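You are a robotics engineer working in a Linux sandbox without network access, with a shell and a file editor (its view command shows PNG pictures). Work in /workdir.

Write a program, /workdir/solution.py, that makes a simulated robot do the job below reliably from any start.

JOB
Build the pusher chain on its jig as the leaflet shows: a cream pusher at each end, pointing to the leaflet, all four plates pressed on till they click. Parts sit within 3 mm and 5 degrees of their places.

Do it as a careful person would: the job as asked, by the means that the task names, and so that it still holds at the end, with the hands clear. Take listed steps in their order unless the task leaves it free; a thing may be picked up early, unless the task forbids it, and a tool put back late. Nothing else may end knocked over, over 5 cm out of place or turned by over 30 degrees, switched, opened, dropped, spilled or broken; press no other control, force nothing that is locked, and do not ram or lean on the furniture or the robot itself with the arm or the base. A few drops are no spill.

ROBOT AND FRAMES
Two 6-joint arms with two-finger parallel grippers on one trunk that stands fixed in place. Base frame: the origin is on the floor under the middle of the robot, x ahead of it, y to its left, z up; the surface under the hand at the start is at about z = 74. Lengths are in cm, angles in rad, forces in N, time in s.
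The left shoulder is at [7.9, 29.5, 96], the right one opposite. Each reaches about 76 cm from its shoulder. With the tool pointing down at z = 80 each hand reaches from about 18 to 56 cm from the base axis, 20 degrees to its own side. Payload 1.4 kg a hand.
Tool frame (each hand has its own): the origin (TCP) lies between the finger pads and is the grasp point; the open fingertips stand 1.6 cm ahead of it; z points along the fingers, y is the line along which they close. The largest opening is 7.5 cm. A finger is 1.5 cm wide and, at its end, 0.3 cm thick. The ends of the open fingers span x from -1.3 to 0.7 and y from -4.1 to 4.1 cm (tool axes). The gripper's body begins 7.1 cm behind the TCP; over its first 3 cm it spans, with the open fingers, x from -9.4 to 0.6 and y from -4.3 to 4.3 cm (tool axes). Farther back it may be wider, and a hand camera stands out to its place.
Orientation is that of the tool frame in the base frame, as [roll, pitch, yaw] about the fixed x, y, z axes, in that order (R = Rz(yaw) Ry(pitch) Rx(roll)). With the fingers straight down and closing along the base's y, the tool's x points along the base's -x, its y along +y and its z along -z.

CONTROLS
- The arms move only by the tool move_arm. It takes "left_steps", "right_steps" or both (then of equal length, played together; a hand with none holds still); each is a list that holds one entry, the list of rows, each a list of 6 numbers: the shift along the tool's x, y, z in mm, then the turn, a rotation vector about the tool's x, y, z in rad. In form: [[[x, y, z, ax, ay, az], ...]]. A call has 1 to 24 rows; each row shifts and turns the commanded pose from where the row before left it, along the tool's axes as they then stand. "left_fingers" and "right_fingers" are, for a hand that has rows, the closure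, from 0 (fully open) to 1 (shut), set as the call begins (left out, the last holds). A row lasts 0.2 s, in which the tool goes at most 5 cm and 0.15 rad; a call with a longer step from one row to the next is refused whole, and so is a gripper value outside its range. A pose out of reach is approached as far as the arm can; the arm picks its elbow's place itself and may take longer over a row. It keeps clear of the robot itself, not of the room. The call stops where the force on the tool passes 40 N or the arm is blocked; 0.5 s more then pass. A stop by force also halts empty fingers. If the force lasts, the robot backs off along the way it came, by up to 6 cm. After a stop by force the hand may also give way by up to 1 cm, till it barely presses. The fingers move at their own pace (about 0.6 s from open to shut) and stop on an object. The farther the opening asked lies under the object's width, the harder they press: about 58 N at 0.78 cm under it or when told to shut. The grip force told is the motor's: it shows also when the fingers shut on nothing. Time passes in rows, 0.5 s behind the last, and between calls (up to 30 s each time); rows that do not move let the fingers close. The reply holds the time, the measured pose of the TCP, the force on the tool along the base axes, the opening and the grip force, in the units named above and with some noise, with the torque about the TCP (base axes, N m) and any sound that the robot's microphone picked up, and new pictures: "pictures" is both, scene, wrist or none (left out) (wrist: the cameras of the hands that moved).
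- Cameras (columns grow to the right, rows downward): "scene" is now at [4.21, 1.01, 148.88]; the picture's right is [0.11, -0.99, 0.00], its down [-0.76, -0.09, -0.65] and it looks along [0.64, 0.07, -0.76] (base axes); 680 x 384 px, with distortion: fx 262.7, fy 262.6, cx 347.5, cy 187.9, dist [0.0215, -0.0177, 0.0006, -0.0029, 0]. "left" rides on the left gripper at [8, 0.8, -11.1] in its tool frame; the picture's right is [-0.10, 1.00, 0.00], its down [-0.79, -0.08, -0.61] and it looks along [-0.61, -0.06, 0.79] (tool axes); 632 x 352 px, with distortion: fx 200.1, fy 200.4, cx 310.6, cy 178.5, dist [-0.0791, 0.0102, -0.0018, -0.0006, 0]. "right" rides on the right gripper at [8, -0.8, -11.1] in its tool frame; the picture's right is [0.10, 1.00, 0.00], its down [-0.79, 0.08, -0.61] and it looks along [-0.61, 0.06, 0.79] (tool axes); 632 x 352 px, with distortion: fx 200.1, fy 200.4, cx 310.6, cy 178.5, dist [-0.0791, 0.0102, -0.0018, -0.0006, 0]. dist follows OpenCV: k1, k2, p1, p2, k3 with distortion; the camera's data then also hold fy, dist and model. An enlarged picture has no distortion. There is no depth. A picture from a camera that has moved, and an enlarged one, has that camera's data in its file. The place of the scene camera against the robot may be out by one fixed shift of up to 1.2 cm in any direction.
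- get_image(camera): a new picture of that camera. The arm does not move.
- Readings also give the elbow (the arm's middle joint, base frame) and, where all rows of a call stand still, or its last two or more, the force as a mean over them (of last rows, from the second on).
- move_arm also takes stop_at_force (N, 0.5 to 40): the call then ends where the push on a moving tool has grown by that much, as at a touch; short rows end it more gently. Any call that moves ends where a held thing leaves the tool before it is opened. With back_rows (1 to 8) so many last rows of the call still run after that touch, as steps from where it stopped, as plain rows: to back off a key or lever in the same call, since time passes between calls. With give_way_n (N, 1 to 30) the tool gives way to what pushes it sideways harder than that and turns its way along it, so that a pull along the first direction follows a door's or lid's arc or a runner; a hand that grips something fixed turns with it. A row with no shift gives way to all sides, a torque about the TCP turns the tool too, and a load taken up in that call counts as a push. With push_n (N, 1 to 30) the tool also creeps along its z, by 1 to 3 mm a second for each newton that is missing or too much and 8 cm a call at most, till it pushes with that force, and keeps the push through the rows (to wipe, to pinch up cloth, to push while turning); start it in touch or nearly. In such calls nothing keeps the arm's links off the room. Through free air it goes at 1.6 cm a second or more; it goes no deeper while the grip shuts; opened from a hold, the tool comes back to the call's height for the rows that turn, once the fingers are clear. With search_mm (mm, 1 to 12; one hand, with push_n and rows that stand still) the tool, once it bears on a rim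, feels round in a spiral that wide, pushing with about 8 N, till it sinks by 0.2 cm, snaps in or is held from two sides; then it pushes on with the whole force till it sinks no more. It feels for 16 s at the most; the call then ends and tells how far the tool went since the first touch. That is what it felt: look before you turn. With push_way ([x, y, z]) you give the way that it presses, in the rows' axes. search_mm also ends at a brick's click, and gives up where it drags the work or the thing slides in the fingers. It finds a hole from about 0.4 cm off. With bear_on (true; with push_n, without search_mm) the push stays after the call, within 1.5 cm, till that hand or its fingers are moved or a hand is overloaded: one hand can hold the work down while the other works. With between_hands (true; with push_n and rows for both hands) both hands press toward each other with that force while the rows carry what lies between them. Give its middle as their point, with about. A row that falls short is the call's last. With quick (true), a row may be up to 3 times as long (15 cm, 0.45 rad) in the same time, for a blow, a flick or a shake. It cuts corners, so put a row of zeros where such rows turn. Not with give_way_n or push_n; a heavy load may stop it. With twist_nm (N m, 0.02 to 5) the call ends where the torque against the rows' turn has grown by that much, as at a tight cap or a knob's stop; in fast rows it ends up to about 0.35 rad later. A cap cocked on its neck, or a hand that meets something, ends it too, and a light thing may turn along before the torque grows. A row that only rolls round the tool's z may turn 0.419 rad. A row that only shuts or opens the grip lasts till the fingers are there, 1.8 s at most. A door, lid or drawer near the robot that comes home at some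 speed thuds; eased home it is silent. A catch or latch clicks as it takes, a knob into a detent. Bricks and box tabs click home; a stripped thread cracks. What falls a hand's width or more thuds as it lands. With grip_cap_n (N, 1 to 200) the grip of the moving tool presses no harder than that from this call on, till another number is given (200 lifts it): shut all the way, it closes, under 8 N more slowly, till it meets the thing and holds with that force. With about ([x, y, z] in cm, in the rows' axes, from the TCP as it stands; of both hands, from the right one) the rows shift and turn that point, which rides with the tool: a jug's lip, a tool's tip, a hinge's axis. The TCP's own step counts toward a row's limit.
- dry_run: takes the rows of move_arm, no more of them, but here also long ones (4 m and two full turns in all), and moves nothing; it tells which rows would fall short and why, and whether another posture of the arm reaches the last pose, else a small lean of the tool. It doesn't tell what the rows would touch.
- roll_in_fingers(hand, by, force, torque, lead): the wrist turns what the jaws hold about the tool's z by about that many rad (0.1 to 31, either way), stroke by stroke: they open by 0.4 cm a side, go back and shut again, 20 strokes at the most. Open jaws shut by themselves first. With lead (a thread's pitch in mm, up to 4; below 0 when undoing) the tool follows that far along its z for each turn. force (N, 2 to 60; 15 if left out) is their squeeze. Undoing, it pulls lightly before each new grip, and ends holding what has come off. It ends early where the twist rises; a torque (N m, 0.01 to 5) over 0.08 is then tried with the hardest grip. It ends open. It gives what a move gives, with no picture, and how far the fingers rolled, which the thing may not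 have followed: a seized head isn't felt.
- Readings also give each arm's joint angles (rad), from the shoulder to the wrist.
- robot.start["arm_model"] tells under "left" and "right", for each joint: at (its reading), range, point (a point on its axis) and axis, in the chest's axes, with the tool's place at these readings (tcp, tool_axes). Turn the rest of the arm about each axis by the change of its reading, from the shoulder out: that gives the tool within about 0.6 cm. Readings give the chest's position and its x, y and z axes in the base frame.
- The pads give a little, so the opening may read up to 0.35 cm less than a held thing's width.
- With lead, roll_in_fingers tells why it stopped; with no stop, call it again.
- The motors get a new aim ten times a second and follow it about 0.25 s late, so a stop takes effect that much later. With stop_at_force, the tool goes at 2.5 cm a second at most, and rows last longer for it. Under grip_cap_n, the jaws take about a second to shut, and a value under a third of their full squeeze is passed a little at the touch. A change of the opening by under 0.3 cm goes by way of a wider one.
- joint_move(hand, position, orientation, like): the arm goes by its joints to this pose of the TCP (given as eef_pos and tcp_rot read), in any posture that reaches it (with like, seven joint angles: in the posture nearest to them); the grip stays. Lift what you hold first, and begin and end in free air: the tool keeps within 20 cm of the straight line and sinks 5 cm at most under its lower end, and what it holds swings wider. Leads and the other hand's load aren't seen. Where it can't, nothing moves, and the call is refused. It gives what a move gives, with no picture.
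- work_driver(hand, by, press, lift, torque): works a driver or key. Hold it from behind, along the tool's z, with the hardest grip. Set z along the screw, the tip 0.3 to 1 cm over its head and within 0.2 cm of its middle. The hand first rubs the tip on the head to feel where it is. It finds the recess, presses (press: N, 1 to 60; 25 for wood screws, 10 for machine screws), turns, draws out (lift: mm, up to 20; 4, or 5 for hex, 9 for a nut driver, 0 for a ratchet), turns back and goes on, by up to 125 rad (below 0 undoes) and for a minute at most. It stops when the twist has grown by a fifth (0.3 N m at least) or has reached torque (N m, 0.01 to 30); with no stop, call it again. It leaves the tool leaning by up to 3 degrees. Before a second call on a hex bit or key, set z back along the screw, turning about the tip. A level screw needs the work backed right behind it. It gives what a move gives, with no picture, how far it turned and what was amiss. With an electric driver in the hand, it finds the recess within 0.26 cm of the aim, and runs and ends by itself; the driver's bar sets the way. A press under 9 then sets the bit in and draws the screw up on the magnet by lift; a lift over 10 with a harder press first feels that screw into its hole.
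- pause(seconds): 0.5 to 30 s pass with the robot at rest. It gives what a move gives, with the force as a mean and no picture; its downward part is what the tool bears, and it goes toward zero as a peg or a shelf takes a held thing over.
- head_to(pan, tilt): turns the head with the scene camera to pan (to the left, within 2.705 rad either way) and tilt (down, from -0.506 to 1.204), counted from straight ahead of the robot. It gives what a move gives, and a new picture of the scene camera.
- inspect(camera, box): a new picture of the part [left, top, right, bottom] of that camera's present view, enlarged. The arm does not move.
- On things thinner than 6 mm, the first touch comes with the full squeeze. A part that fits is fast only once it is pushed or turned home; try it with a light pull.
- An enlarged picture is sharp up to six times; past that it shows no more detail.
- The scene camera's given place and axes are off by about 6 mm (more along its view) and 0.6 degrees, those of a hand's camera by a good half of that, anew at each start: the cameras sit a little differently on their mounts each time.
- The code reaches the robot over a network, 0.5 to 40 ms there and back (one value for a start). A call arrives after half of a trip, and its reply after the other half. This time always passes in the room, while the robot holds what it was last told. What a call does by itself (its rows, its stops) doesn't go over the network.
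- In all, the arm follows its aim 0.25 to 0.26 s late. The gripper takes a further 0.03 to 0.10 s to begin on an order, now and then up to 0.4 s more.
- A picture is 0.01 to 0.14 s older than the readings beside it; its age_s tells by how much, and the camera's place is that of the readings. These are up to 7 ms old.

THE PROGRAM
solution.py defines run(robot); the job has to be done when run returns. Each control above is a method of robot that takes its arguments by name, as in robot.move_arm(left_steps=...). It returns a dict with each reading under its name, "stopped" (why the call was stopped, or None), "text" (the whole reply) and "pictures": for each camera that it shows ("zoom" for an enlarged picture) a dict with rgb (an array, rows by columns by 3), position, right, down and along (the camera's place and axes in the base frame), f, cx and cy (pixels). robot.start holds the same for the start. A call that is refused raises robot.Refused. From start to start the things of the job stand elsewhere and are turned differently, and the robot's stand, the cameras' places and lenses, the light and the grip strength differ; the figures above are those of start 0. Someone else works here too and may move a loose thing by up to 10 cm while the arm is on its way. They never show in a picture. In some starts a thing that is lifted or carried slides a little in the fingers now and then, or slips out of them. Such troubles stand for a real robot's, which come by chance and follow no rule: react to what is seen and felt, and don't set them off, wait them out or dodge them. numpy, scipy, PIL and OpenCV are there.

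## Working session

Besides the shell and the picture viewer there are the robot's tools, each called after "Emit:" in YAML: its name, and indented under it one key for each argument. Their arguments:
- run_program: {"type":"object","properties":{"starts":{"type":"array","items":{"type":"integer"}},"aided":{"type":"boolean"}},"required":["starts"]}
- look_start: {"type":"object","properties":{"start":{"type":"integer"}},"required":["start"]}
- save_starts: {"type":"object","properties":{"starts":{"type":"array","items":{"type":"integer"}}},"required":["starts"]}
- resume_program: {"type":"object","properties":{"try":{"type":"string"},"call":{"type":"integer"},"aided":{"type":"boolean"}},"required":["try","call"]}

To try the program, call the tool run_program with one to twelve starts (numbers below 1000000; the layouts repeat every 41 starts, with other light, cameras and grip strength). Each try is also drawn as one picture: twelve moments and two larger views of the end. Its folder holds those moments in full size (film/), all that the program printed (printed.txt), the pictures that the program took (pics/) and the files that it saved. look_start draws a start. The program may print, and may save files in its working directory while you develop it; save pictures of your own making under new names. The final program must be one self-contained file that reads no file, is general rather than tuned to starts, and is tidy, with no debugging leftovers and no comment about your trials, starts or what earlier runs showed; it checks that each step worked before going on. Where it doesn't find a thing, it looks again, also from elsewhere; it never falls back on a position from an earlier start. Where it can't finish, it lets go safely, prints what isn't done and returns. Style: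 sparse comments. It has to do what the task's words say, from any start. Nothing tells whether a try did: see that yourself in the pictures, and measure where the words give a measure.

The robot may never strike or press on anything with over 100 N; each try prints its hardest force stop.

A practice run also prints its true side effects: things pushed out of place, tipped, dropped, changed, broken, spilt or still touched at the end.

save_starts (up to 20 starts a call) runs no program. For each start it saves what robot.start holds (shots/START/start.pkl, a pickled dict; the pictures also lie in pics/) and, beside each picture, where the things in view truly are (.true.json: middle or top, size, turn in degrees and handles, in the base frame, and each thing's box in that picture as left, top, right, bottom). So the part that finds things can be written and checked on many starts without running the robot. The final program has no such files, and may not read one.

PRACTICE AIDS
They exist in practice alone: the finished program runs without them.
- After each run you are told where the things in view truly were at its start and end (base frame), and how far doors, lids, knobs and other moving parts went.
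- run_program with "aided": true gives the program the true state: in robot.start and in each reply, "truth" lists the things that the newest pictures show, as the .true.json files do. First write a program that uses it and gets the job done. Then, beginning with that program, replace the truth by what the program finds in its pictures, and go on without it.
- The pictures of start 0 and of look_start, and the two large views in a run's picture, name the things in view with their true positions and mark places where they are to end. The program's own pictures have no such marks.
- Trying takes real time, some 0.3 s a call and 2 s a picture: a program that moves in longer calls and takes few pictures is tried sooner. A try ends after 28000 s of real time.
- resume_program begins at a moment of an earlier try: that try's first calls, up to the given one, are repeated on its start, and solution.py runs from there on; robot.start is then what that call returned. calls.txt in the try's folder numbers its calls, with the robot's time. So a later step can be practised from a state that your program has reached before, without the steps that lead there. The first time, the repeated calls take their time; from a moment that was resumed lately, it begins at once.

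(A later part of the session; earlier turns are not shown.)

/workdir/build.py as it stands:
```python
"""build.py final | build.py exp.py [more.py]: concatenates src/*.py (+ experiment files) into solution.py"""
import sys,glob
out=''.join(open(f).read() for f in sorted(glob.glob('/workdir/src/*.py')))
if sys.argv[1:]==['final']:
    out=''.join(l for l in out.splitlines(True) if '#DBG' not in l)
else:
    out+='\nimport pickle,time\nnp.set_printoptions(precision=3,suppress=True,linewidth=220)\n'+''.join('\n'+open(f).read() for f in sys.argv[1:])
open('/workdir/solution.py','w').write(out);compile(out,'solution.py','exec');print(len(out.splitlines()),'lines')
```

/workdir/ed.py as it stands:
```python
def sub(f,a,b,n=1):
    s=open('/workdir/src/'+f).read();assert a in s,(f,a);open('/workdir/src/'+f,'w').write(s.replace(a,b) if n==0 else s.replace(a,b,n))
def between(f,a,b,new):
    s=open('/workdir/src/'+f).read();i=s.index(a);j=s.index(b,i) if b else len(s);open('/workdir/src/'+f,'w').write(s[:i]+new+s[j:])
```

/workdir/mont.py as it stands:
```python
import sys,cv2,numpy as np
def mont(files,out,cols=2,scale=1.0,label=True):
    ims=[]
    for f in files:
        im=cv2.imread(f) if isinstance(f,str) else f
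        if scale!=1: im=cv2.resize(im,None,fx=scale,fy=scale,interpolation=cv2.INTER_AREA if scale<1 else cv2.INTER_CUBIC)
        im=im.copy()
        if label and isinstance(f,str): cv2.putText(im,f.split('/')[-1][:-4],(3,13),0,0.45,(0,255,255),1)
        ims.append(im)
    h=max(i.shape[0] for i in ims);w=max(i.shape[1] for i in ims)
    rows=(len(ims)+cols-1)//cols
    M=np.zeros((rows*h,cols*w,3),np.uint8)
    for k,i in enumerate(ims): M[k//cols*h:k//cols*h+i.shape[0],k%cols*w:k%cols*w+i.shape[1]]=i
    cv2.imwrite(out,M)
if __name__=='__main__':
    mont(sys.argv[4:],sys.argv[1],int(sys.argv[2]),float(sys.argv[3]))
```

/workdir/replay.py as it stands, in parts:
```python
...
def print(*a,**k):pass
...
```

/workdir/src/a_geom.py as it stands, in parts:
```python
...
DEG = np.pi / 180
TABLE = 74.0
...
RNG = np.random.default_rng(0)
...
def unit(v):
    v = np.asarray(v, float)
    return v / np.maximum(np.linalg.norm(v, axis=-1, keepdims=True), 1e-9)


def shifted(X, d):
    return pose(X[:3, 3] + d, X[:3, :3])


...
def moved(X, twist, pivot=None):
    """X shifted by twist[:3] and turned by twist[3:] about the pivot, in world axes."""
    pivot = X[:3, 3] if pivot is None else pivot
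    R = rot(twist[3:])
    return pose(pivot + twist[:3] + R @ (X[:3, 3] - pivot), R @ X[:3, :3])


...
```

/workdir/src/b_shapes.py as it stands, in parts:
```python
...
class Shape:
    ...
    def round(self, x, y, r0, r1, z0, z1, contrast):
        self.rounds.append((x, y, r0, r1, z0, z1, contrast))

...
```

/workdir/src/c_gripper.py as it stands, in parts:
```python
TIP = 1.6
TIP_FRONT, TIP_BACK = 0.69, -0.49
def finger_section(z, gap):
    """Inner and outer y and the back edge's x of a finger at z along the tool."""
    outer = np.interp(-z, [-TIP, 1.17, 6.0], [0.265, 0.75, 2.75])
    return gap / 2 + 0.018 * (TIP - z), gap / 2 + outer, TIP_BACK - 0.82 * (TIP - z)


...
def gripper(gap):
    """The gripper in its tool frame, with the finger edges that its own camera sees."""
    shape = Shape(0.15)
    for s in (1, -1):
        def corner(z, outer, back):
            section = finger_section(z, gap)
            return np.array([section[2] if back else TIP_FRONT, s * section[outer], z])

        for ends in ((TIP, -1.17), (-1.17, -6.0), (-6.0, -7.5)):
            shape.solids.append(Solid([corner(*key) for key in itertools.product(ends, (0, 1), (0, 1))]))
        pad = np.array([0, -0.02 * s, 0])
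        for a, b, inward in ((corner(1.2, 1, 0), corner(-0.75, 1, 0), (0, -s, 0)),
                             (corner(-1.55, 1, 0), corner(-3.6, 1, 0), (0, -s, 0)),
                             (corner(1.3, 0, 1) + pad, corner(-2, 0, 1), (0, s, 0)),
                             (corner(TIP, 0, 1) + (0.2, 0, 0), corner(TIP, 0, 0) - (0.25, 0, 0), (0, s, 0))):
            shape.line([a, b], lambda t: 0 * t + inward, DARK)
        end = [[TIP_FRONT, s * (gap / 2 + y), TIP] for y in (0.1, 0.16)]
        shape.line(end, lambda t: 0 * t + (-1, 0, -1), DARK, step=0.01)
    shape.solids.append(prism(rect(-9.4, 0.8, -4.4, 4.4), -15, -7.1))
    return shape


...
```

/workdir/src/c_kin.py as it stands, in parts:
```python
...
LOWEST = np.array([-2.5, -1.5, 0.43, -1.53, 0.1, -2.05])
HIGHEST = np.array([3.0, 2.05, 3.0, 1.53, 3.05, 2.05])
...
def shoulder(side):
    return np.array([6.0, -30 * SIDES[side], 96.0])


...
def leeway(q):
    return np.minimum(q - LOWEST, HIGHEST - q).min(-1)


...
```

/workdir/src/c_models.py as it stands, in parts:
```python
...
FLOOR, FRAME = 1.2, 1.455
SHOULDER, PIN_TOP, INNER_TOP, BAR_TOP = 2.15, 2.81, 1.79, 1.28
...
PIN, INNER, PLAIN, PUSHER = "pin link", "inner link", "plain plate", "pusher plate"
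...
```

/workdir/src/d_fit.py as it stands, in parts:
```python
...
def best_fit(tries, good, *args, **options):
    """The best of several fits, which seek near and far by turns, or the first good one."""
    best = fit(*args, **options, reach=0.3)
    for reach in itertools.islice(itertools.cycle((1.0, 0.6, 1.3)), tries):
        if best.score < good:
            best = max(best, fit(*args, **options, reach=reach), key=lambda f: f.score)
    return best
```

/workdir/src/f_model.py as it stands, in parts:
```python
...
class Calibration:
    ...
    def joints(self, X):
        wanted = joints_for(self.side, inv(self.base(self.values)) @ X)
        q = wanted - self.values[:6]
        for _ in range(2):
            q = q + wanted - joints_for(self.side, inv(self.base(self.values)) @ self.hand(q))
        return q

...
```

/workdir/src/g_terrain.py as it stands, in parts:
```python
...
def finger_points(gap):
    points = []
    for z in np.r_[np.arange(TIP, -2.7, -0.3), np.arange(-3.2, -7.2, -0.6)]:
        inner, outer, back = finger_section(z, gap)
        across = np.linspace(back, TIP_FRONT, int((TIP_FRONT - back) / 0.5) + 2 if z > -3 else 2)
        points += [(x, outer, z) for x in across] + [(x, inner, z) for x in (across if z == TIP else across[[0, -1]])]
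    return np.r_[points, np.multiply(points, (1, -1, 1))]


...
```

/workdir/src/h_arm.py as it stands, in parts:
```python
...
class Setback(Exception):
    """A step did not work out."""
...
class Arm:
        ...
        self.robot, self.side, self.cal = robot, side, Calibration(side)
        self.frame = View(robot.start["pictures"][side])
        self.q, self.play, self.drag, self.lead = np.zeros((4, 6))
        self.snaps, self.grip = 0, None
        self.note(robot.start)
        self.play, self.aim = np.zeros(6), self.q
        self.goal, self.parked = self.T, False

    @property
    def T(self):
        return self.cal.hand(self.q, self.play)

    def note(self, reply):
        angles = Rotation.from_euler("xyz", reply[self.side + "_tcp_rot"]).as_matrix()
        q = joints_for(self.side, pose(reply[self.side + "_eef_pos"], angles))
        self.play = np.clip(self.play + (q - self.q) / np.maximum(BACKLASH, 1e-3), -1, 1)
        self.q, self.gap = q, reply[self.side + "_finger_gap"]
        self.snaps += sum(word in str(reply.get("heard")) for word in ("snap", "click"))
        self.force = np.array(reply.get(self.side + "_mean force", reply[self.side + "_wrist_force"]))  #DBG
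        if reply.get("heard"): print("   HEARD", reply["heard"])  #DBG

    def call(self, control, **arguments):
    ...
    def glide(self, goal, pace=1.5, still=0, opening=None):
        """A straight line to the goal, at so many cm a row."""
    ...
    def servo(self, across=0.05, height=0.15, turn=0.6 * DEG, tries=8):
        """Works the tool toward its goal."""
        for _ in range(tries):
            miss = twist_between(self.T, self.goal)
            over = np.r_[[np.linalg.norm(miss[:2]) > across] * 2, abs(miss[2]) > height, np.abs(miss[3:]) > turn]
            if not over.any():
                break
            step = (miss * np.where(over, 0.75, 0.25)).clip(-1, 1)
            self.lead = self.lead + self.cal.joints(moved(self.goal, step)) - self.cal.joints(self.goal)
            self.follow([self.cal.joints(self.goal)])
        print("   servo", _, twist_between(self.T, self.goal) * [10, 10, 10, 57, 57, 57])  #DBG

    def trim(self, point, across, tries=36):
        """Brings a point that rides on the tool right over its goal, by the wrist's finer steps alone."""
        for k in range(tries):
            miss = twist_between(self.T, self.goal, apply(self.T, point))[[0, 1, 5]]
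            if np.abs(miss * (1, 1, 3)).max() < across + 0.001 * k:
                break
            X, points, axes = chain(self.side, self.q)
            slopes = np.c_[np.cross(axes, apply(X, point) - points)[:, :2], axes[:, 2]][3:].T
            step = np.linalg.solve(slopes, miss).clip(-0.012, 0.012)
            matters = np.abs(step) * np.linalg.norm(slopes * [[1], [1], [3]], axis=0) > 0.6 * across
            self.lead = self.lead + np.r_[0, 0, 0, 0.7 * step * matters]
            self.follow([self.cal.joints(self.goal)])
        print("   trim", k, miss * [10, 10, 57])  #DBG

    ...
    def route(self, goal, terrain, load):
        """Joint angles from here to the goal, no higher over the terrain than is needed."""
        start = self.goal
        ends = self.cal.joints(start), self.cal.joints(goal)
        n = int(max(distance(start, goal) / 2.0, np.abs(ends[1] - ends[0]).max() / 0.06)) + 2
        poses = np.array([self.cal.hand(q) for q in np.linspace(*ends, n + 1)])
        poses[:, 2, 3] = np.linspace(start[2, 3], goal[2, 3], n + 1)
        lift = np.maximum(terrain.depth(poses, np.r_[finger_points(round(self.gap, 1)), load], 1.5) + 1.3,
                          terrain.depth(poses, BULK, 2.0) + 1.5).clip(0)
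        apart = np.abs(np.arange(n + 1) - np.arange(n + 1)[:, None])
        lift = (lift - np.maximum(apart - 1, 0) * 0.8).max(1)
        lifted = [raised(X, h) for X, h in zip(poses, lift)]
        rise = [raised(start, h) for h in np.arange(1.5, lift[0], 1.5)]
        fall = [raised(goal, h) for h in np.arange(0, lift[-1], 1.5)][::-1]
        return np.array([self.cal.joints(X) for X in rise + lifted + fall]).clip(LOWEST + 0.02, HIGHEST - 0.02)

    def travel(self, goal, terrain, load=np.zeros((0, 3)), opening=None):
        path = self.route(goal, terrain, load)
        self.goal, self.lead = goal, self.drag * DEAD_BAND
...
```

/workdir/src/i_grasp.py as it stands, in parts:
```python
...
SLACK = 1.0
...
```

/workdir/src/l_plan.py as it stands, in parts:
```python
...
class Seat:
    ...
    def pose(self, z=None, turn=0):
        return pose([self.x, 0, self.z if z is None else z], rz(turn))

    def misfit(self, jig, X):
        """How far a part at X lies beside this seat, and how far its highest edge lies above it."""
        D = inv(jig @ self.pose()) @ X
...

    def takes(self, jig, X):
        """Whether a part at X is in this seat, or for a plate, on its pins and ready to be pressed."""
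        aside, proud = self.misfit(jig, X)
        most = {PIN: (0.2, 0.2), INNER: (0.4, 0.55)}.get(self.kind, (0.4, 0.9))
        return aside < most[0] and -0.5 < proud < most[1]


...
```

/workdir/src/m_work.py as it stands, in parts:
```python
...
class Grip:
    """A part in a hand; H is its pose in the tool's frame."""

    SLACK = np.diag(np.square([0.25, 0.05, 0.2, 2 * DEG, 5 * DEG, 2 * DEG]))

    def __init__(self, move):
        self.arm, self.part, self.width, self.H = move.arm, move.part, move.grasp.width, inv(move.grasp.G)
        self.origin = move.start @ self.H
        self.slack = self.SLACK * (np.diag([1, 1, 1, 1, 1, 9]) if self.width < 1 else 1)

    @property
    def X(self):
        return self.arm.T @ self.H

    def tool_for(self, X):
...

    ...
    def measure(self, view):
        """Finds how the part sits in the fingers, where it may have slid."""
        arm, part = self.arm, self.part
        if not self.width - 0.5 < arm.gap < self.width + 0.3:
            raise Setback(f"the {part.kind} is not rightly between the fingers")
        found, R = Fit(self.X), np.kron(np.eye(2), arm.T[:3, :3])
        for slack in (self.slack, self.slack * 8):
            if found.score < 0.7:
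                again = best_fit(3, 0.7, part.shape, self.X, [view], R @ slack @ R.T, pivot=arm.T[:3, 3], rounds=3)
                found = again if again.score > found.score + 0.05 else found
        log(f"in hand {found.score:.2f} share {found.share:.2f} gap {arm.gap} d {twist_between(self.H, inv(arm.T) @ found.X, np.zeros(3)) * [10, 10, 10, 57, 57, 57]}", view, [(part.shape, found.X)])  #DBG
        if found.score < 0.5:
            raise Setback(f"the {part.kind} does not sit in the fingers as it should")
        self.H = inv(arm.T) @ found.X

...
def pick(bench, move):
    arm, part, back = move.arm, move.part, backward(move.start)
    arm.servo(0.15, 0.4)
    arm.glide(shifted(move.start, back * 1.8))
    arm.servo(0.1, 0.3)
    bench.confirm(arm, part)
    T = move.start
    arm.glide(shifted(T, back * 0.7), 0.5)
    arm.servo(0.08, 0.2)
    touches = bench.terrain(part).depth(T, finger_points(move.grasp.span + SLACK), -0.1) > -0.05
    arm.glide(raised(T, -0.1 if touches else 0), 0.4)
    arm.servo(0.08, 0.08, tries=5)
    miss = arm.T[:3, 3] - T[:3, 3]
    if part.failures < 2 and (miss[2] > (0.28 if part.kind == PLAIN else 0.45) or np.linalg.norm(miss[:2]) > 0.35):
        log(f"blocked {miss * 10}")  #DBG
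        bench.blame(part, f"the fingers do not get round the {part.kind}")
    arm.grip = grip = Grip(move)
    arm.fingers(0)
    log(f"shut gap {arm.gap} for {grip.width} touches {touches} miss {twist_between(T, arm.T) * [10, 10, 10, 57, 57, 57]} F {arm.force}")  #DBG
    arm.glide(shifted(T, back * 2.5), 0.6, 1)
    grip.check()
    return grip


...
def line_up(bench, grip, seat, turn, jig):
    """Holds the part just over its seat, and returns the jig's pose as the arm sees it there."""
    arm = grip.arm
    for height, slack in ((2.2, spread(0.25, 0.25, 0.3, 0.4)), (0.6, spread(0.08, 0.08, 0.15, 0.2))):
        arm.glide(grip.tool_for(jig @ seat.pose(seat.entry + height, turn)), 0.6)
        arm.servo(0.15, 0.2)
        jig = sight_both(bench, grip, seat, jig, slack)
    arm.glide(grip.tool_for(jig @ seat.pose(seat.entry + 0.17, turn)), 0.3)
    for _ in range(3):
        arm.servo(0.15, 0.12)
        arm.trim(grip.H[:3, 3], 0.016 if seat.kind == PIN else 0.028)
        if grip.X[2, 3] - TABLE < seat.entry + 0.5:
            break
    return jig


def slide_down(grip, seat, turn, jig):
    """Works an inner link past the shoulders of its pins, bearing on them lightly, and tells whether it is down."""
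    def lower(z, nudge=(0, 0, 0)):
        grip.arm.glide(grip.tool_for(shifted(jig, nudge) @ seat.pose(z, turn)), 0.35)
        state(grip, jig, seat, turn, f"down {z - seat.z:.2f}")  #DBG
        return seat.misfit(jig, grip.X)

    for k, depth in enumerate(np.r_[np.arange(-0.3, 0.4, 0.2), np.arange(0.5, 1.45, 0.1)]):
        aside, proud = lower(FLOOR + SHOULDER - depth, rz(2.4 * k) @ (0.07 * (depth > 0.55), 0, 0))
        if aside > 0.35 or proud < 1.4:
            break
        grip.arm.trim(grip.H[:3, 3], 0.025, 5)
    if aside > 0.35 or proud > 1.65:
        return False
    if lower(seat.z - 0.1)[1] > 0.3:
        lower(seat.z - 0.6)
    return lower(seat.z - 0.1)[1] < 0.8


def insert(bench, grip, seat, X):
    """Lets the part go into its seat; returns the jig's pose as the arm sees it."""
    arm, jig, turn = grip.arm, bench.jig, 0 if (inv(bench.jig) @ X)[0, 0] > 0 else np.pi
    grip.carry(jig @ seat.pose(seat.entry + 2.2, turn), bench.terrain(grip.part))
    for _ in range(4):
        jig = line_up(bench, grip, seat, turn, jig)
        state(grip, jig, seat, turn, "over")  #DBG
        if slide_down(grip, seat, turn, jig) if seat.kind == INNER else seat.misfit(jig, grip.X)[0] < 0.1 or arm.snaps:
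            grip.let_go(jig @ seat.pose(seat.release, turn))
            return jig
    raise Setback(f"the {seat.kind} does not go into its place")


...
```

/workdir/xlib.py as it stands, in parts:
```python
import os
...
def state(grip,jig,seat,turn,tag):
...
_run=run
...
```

```bash
cd /workdir; cp -r src bak/src_c6; cat > /tmp/p1.py <<'EOF'
import sys; sys.path.insert(0,'/workdir')
from ed import *
# 1 finger flare
sub('c_gripper.py','''    return gap / 2 + 0.018 * (TIP - z), gap / 2 + outer, TIP_BACK - 0.82 * (TIP - z)''',
'''    back = np.interp(-z, [-TIP, 2.0, 3.8, 4.5, 5.2], [TIP_BACK, -3.44, -5.75, -7.0, -9.4])
    return gap / 2 + 0.018 * (TIP - z), gap / 2 + outer, back''')
sub('c_gripper.py','for ends in ((TIP, -1.17), (-1.17, -6.0), (-6.0, -7.5)):','for ends in itertools.pairwise((TIP, -1.17, -4.0, -5.2, -7.5)):')
sub('g_terrain.py','np.r_[np.arange(TIP, -2.7, -0.3), np.arange(-3.2, -7.2, -0.6)]','np.r_[np.arange(TIP, -3.9, -0.3), np.arange(-4.05, -5.3, -0.19), -6.2]')
sub('g_terrain.py','''across[[0, -1]])]
''','''across[[0, -1]])]
        points += [(back, y, z) for y in np.linspace(inner, outer, int((outer - inner) / 0.55) + 2)[1:-1]]
''')
# 2 reach
sub('h_arm.py','''        return np.array([self.cal.joints(X) for X in rise + lifted + fall]).clip(LOWEST + 0.02, HIGHEST - 0.02)

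    def travel(self, goal, terrain, load=np.zeros((0, 3)), opening=None):
''','''        return [self.within_reach(X) for X in rise + lifted + fall]

    def within_reach(self, X):
        """Joint angles for a pose, which is drawn in toward the shoulder if it is too far out."""
        inward = unit((shoulder(self.side) - X[:3, 3]) * (1, 1, 0))
        for way in np.arange(0, 15, 0.3):
            q = self.cal.joints(shifted(X, inward * way))
            if q[2] > LOWEST[2]:
                break
        return q.clip(LOWEST, HIGHEST)

    def travel(self, goal, terrain, load=np.zeros((0, 3)), opening=None):
        if leeway(self.cal.joints(goal)) < 0:
            raise Setback(f"the {self.side} arm cannot reach that")
''')
sub('m_work.py','''    SLACK = np.diag(np.square([0.25, 0.05, 0.2, 2 * DEG, 5 * DEG, 2 * DEG]))

''','''''')
sub('m_work.py','''        self.slack = self.SLACK * (np.diag([1, 1, 1, 1, 1, 9]) if self.width < 1 else 1)
''','''        skew = (2.0 if self.part.kind == PLAIN else 1.4) * DEG
        self.slack = np.array([0.25, 0.05, 0.2, skew, 5 * DEG, 6 * DEG if self.width < 1 else skew])
        self.arm.snaps = 0
''')
sub('m_work.py','''        for slack in (self.slack, self.slack * 8):
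            if found.score < 0.7:
                again = best_fit(3, 0.7, part.shape, self.X, [view], R @ slack @ R.T, pivot=arm.T[:3, 3], rounds=3)
''','''        for slack in (self.slack, self.slack * (2.8, 1.5, 2.8, 1.5, 2.8, 1.5)):
            if found.score < 0.7:
                again = best_fit(3, 0.7, part.shape, self.X, [view], R * slack ** 2 @ R.T, pivot=arm.T[:3, 3], rounds=3)
''')
# 3 snap guard
sub('h_arm.py','''    def note(self, reply):''','''    @property
    def caught(self):
        """Whether the held part has clicked home."""
        return self.grip is not None and self.snaps > 0

    def note(self, reply):''')
sub('h_arm.py','            if not over.any():','            if self.caught or not over.any():')
sub('h_arm.py','            if np.abs(miss * (1, 1, 3)).max() < across + 0.001 * k:','            if self.caught or np.abs(miss * (1, 1, 3)).max() < across + 0.001 * k:')
sub('m_work.py','''        if grip.X[2, 3] - TABLE < seat.entry + 0.5:''','''        if arm.caught or grip.X[2, 3] - TABLE < seat.entry + 0.5:''')
# 4 blocked test
sub('m_work.py','''    miss = arm.T[:3, 3] - T[:3, 3]
    if part.failures < 2 and (miss[2] > (0.28 if part.kind == PLAIN else 0.45) or np.linalg.norm(miss[:2]) > 0.35):
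''','''    miss = arm.T[:3, 3] - T[:3, 3]
    most = 0.6 if part.failures > 1 else 0.28 if part.kind == PLAIN else 0.45
    if miss[2] > most or abs(miss @ T[:3, 1]) > max(most, 0.35) or np.linalg.norm(miss[:2]) > 0.7:
''')
# 5 inner variety
between('m_work.py','def slide_down','    if aside > 0.35 or proud > 1.65','''def slide_down(grip, seat, turn, jig, retry):
    """Works an inner link past the shoulders of its pins, bearing on them lightly, and tells whether it is down."""
    def lower(z, wiggle=False):
        nudge = RNG.uniform(-1, 1, 6) * (0.1, 0.1, 0, 0, 0, 0.02) * wiggle
        grip.arm.glide(grip.tool_for(moved(jig @ seat.pose(z, turn), nudge)), 0.35)
        state(grip, jig, seat, turn, f"down {z - seat.z:.2f}")  #DBG
        return seat.misfit(jig, grip.X)

    for depth in np.r_[np.arange(-0.3, 0.4, 0.2), np.arange(0.5, 1.45, 0.1)]:
        aside, proud = lower(FLOOR + SHOULDER - depth, depth > (0 if retry else 0.55))
        if aside > 0.35 or proud < 1.4:
            break
        grip.arm.trim(grip.H[:3, 3], 0.025, 5)
''')
sub('m_work.py','''    for _ in range(4):
        jig = line_up''','''    for retry in range(4):
        jig = line_up''')
sub('m_work.py','''        if slide_down(grip, seat, turn, jig) if seat.kind == INNER else seat.misfit(jig, grip.X)[0] < 0.1 or arm.snaps:''',
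'''        if slide_down(grip, seat, turn, jig, retry) if seat.kind == INNER else arm.caught or seat.misfit(jig, grip.X)[0] < 0.1:''')
# 6 takes
sub('l_plan.py','''.get(self.kind, (0.4, 0.9))''','''.get(self.kind, (0.4 - 0.3 * proud, 0.9))''')
EOF
python /tmp/p1.py; python --version; python build.py xlib.py; cat t13.py | head -60; (time python t13.py 0) 2>&1 | tail -30
```

```text
Python 3.13.15
1921 lines
exec(open('dev.py').read())
S={**pickle.load(open('surv0.pkl','rb')),**pickle.load(open('surv1.pkl','rb'))}
class A:
    def __init__(s,side):s.side=side;s.cal=Calibration(side)
def fake(s):
    b=Bench.__new__(Bench);d=S[s];b.jig=d['jig'];b.arms=[A(k) for k in SIDES];b.parts=[Part(k,X,None) for k,X in d['parts']]
    b.table=Terrain(np.kron(d['table'],np.ones((5,5))));b.ground=Terrain(np.kron(d['heights'],np.ones((5,5))),[(FIXTURE,b.jig)]);return b
def desc(m):
    T=m.X@m.grasp.G;return f"{m.arm.side[0]}{m.grasp.span}/{np.arccos(-T[2,2])/DEG:.0f}{'' if m.seat else '>'}{'' if m.goal is m.part else '*'}({m.cost:.1f})"
Bench.search=Bench.hover=lambda *a:None
if __name__=='__main__':
  for s in STARTS[int(sys.argv[1])::2]:
    t0=time.time();b=fake(s);out=[]
    for st in STAGES:
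        out.append('|')
        for k in range(16):
            if not open_seats(b,st):break
            try:m,_=choose(b,open_seats(b,st))
            except Setback as e:out.append('FAIL');break
            out.append(desc(m));m.part.X=m.X;m.part.seat=m.seat
    print(s,b.jig[:2,3].round(),round(time.time()-t0),' '.join(out))
/workdir/t13.py:9: RuntimeWarning: invalid value encountered in arccos
  T=m.X@m.grasp.G;return f"{m.arm.side[0]}{m.grasp.span}/{np.arccos(-T[2,2])/DEG:.0f}{'' if m.seat else '>'}{'' if m.goal is m.part else '*'}({m.cost:.1f})"
0 [52.  2.] 9 | l4.38/8(0.3) l4.38/15(0.5) l4.38/30(1.4) l4.38/38(2.7) | r1.8/0(0.0) r1.8/8(0.4) r1.8/8>(2.0) l1.8/8(0.2) r5.4/30(3.2) | r1.8/8(1.2) l1.8/8(1.3) | l1.2/15(0.4) r1.2/23(0.8)
2 [53.  7.] 11 | r1.8/23>(2.4) l0.78/38>(4.1) l4.38/8(0.1) l4.38/15(0.3) l4.38/23(0.8) l4.38/30(1.5) | r1.8/8(0.2) r1.8/15(2.3) r1.8/0>(1.9) l1.8/8(0.3) r1.8/8>(2.2) l1.8/15(0.4) | l1.8/23(1.9) l5.4/0>(3.2) l1.8/8(0.7) | l1.2/15(0.5) r1.2/23(1.1)
5 [42.  7.] 10 | l1.2/0>(1.7) l1.8/0>(1.7) r1.8/8>(2.4) l4.38/0(0.0) l4.38/0(0.0) r4.38/8(0.8) l4.38/8(0.9) | r1.8/0(0.0) r1.8/0(0.0) r1.8/15(1.0) r1.8/8>(2.0) l1.8/8(0.4) | l1.8/0(0.3) r1.8/8(0.6) | l1.2/0(0.0) l1.2/15(0.4)
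7 [43. -4.] 9 | r1.2/0>(1.7) r1.8/8>(1.9) l4.38/0(0.0) l4.38/8(0.1) l4.38/15(0.7) l4.38/nan>(1.6) r4.38/0(0.0) | r1.8/0(0.0) r1.8/0(0.0) r1.8/0(0.0) r1.8/8(1.2) | r1.8/0(0.3) l1.8/8(0.5) | r1.2/0(0.0) l1.2/0(0.4)
11 [57. 12.] 17 | l1.2/8>(1.8) l1.2/15>(1.9) l4.38/15(0.4) l4.38/23(0.8) l4.38/23(1.0) l4.38/38(2.2) | r1.8/30(1.8) r1.8/nan>(2.5) l1.8/15(0.9) r1.8/0>(2.7) l1.8/23(1.0) r1.8/8>(3.9) l1.8/30(2.2) | l1.8/23(1.0) r5.4/0>(4.3) l1.8/30(1.7) | l1.2/23(0.8) l1.2/0>(4.0) l1.2/38(2.4)
15 [52. -3.] 11 | l1.2/8>(1.7) r5.4/8>(2.4) r4.38/8(0.1) l4.38/15(0.4) l4.38/23(0.9) l4.38/0>(2.0) r4.38/15(0.4) | r1.8/0(0.0) r1.8/8(0.1) r1.8/8(0.6) r1.8/8>(2.4) l1.8/8(0.5) | r1.8/0(0.3) l1.8/23(1.0) | r1.2/15(0.4) l1.2/0>(2.4) l1.2/23(0.8)
17 [42.  7.] 9 | l1.8/30>(3.7) l4.38/0(0.0) l4.38/0(0.0) l4.38/0(0.0) l4.38/8(1.0) | r1.8/0(0.0) r1.8/0(0.0) r1.8/15(0.7) r1.8/0>(1.6) l1.8/0(0.0) | l1.8/0(0.3) l5.4/15(2.2) | l1.2/0(0.0) r1.2/8(0.1)

real	1m16.605s
user	1m15.683s
sys	0m0.904s
```

```bash
cd /workdir; grep -lE 'left the tool|not rightly|does not sit' runs/01[5-8]_*/log.txt | while read f; do echo $f; grep -nE 'left the tool|not rightly|does not sit' $f | head -5; done; ls runs/018_start52 | head -5; ls runs/018_start52 | grep -v jpg; cat replay.py; cat dev.py
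```

```text
runs/016_start9/log.txt
360:Setback: the plain plate is not rightly between the fingers
361:STOP stopped in row 2 (left hand): the held thing left the tool; the commanded pose is now the measured one [ 0.38  0.83  1.36  0.91  1.44 -1.17] []
377:Setback: the plain plate is not rightly between the fingers
402:Setback: the plain plate is not rightly between the fingers
427:Setback: the plain plate is not rightly between the fingers
runs/017_start1/log.txt
306:Setback: the plain plate is not rightly between the fingers
runs/017_start6/log.txt
554:Setback: the plain plate is not rightly between the fingers
runs/018_start19/log.txt
164:Setback: the pin link is not rightly between the fingers
runs/018_start52/log.txt
238:STOP stopped in row 1 (left hand): the held thing left the tool; the commanded pose is now the measured one [0.35 1.14 0.8  0.89 1.7  0.29] []
240:Setback: the left arm fell short: stopped in row 1 (left hand): the held thing left the tool; the commanded pose is now the measured one
runs/018_start6/log.txt
414:Setback: the plain plate is not rightly between the fingers
calls.txt
film
film.png
log.txt
pics
calls.txt
film
film.png
log.txt
pics
printed.txt
solution.py
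"""replays the scene-camera surveys of a run: bench,list of tile sets"""
exec(open('/workdir/dev.py').read())
import json,re,builtins
def pic(f):
    d=json.load(open(f[:-3]+'json'));d['rgb']=cv2.imread(f)[:,:,::-1].copy();return d
def print(*a,**k):pass
def report_parts(b):pass
class FakeRobot:
    def __init__(s,run):
        fs=sorted(glob.glob(f'/workdir/runs/{run}/pics/*.png'),key=lambda f:int(os.path.basename(f).split('_')[0]))
        s.whole=[f for f in fs if f.endswith('scene.png')];s.z=[f for f in fs if f.endswith('zoom.png') and json.load(open(f[:-3]+'json'))['position'][2]>140];s.i=0
    def head_to(s,**k):return {'pictures':{'scene':pic(s.whole[-1])}}
    def inspect(s,**k):s.i+=1;return {'pictures':{'zoom':pic(s.z[s.i-1])}}
class A:
    def __init__(s,side):s.side=side;s.cal=Calibration(side);s.parked=True
def replay(run):
    b=Bench.__new__(Bench);b.robot=FakeRobot(run);b.arms=[A(k) for k in SIDES];b.parts=[];b.mishaps=[];b.rise=0;b.find_jig();return b
def goto(b,k,stages=0):
    b.robot.i=1+9*k;b.parts=[]
    for st in STAGES[:stages]:
        for seat in st:
            p=Part(seat.kind,b.jig@seat.pose(),None);p.seat=seat;b.parts.append(p)
import pickle,glob,time,sys,os
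for f in sorted(glob.glob('/workdir/src/*.py')):
    exec(compile(open(f).read(),f,'exec'))
from mont import mont
np.set_printoptions(precision=3,suppress=True,linewidth=200)
STARTS=[0,1,2,4,5,6,7,10,11,13,15,16,17,18]
def data(s): return pickle.load(open(glob.glob(f'/workdir/runs/00[78]_start{s}/log.pkl')[0],'rb'))
def draw(view,items,k=1,im=None,others=()):
    if im is None: im=cv2.resize(view.rgb[:,:,::-1],None,fx=k,fy=k,interpolation=cv2.INTER_CUBIC)
    for shape,X,*col in items:
        rows=shape.visible(apply(inv(X),view.X[:3,3]));P=apply(X,rows[:,:3]);P=P[view.shows(P,others)]
        for u in view.project(P): cv2.circle(im,tuple(np.rint(((u+.5)*k-.5)*8).astype(int)),6,col[0] if col else (0,0,255),-1,cv2.LINE_AA,3)
    return im
def crop(im,view,c,half,k=1,size=300):
    u=(view.project(c)[0]+.5)*k-.5;h=half*view.scale(c)*k
    return cv2.warpAffine(im,np.array([[size/2/h,0,size/2-u[0]*size/2/h],[0,size/2/h,size/2-u[1]*size/2/h]]),(size,size),flags=cv2.INTER_LINEAR)
def text(im,s,y=14): cv2.putText(im,s,(3,y),0,.45,(0,0,0),3);cv2.putText(im,s,(3,y),0,.45,(0,255,255),1);return im
MOUNT={s:mount(s) for s in SIDES}
def toolpose(e):
    r=e['r'];s=e['side'];return pose(r[s+'_eef_pos'],Rotation.from_euler('xyz',r[s+'_tcp_rot']).as_matrix())
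def qof(e): return np.delete(np.array(e['r'][e['side']+'_joint angles']),2)
def handview(e,key='pic'):
    V=View(e[key]);gap=round(e['r'][e['side']+'_finger_gap'],1);V.blockers=[(gripper(gap),inv(MOUNT[e['side']]))];return V
def truepose(t):
    off={'pin link':[0,0,1.4],'inner link':[0,0,.9],'plain plate':[0,0,.15],'pusher plate':[0,2.8,.65]}[t['name']];R=rz(t['yaw']*DEG)
    return pose(np.array(t['centre'])-R@off,R)
JIGS=pickle.load(open('/workdir/jigs.pkl','rb'))
```

```bash
cd /workdir; for f in runs/018_*/log.txt; do echo -n "$f: "; grep 'in hand' $f | python -c "
import sys,re
import numpy as np
out=[]
for l in sys.stdin:
    v=np.array(l[l.rindex('[')+1:l.rindex(']')].split(),float)
    if np.abs(v[:3]).max()>2.5 or np.abs(v[3:]).max()>6: out.append(l[:l.index(']')+1]+str(v.round(1)))
print(len(out),' '.join(out[:6]))"; done
```

```text
runs/018_start1/log.txt: 0 
runs/018_start11/log.txt: 1 [115][ 3.  -0.1  1.7 -0.2  0.7  0.1]
runs/018_start13/log.txt: 1 [102][ 2.8  0.1  0.6  0.2  0.6 -0.5]
runs/018_start18/log.txt: 1 [101][ 3.1 -0.   1.2 -0.3  0.3 -0.4]
runs/018_start19/log.txt: 3 [31][ 2.4 -0.1  3.3  0.4  0.7 -0.4] [73][-2.2 -0.2 -2.6 -0.6  0.   0.4] [105][ 0.7 -0.1  2.6 -0.2  0.8  1.2]
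runs/018_start3/log.txt: 0 
runs/018_start43/log.txt: 3 [7][-2.6  0.1  0.6  0.8 -0.6  0.4] [29][-2.6  0.  -0.3  0.5 -0.3 -0. ] [65][-2.1  0.1 -2.7 -0.3 -0.4  0.6]
runs/018_start47/log.txt: 2 [3][-2.7 -0.3 -0.5 -0.1 -0.8 -0.4] [98][-0.6  0.   3.3  0.4 -0.4  0.5]
runs/018_start51/log.txt: 0 
runs/018_start52/log.txt: 0 
runs/018_start54/log.txt: 0 
runs/018_start6/log.txt: 4 [7][-8.  -0.  -4.1 -1.5  6.3  1.9] [8][-3.4 -0.  -1.9  2.9 -1.2 -3.3] [39][ 0.8 -0.1  6.1 -0.7 -0.7  0. ] [130][-1.3 -0.1  3.3 -0.3 -0.4 -0.6]
```

```bash
cd /workdir; (time python t13.py 1) 2>&1 | tail -12; python build.py xlib.py
```

```text
  T=m.X@m.grasp.G;return f"{m.arm.side[0]}{m.grasp.span}/{np.arccos(-T[2,2])/DEG:.0f}{'' if m.seat else '>'}{'' if m.goal is m.part else '*'}({m.cost:.1f})"
1 [47.  6.] 12 | l4.38/0(0.0) l4.38/8(0.1) l4.38/15(0.4) l4.38/0>(1.9) r4.38/8(0.1) | r1.8/0(0.0) r1.8/15(0.6) r5.4/8>(2.2) l1.8/0(0.1) r1.8/nan>(1.8) l1.8/8(0.2) | r1.8/23(1.6) l5.4/23(3.5) | r1.2/15(0.4) l1.2/38>(4.8) l1.2/8(0.1)
4 [49. -3.] 10 | l4.38/8(0.1) l4.38/15(0.6) l4.38/30(1.5) l4.38/0>(1.9) r4.38/15(0.3) | r1.8/0(0.0) r1.8/0(0.0) r1.8/15(0.7) r1.2/8>*(3.2) l1.8/8(0.6) | r1.8/8(0.6) r1.8/23(2.8) | l1.2/15(0.4) r1.2/0>(1.8) r1.2/8(0.1)
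6 [57.  1.] 13 | r1.2/38>(3.0) r1.8/45>(5.3) l4.38/23(0.8) l4.38/30(1.4) l4.38/38(2.3) l4.38/15>(3.4) r4.38/23(0.8) | r1.8/8(0.7) r1.8/nan>(2.6) r1.8/23(1.0) r1.8/0>(3.2) l1.8/23(0.9) r1.8/38>(6.2) l1.8/30(2.0) | l1.8/8>(3.5) l1.8/30(1.6) r1.8/0>(3.8) r1.8/30(1.7) | r1.2/nan>(3.1) r1.2/30(1.4) r1.2/15>(4.2) l1.2/30(1.8)
10 [52.  7.] 10 | l4.38/8(0.1) l4.38/15(0.3) l4.38/23(0.8) l4.38/30(1.5) | r1.8/8(0.2) r1.8/0>(2.0) l1.8/8(0.4) r1.8/15(2.3) r1.8/8>(2.2) l1.8/15(0.4) | l1.8/30(2.5) l5.4/8>(3.7) l1.8/8(0.8) | r1.2/23(1.3) l1.2/0>(2.3) l1.2/15(0.3)
13 [58.  1.] 10 | r1.2/45>(4.1) l4.38/23(0.8) l4.38/30(1.4) l4.38/38(2.5) l4.38/0>(3.2) r4.38/23(1.0) | r1.8/23(1.0) r1.8/30(1.7) l5.4/23(2.5) r5.4/38(4.6) | r5.4/30(4.5) l1.8/15>(6.4) l1.8/30(4.1) | l1.2/30(1.4) r1.2/30(1.5)
16 [47.  8.] 8 | l1.2/0>(1.7) l4.38/0(0.0) l4.38/0(0.0) l4.38/8(0.1) l4.38/23(0.8) | r1.8/0(0.0) r1.8/15(0.7) r5.4/15>(2.5) l1.8/0(0.0) r1.8/30(2.5) | l1.8/0(0.0) r1.8/23(2.9) | l1.2/0(0.0) r1.2/15(0.4)
18 [54. -3.] 14 | r1.2/8>(1.7) r1.8/8>(1.9) l1.2/23>(2.1) l1.8/22>(2.6) l4.38/15(0.6) l4.38/30(1.4) l4.38/0>(2.4) r4.38/23(0.8) l4.38/15>(2.2) r4.38/15(0.4) | r1.8/0(0.0) r1.8/8(0.1) r1.8/15>(2.6) r1.8/15(0.5) r2.61/45>(8.5) l1.8/8(0.5) | r1.8/15(0.6) r1.8/23(1.6) | r1.2/15(0.7) l1.2/23(0.9)

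real	1m17.601s
user	1m16.947s
sys	0m0.820s
1921 lines
```

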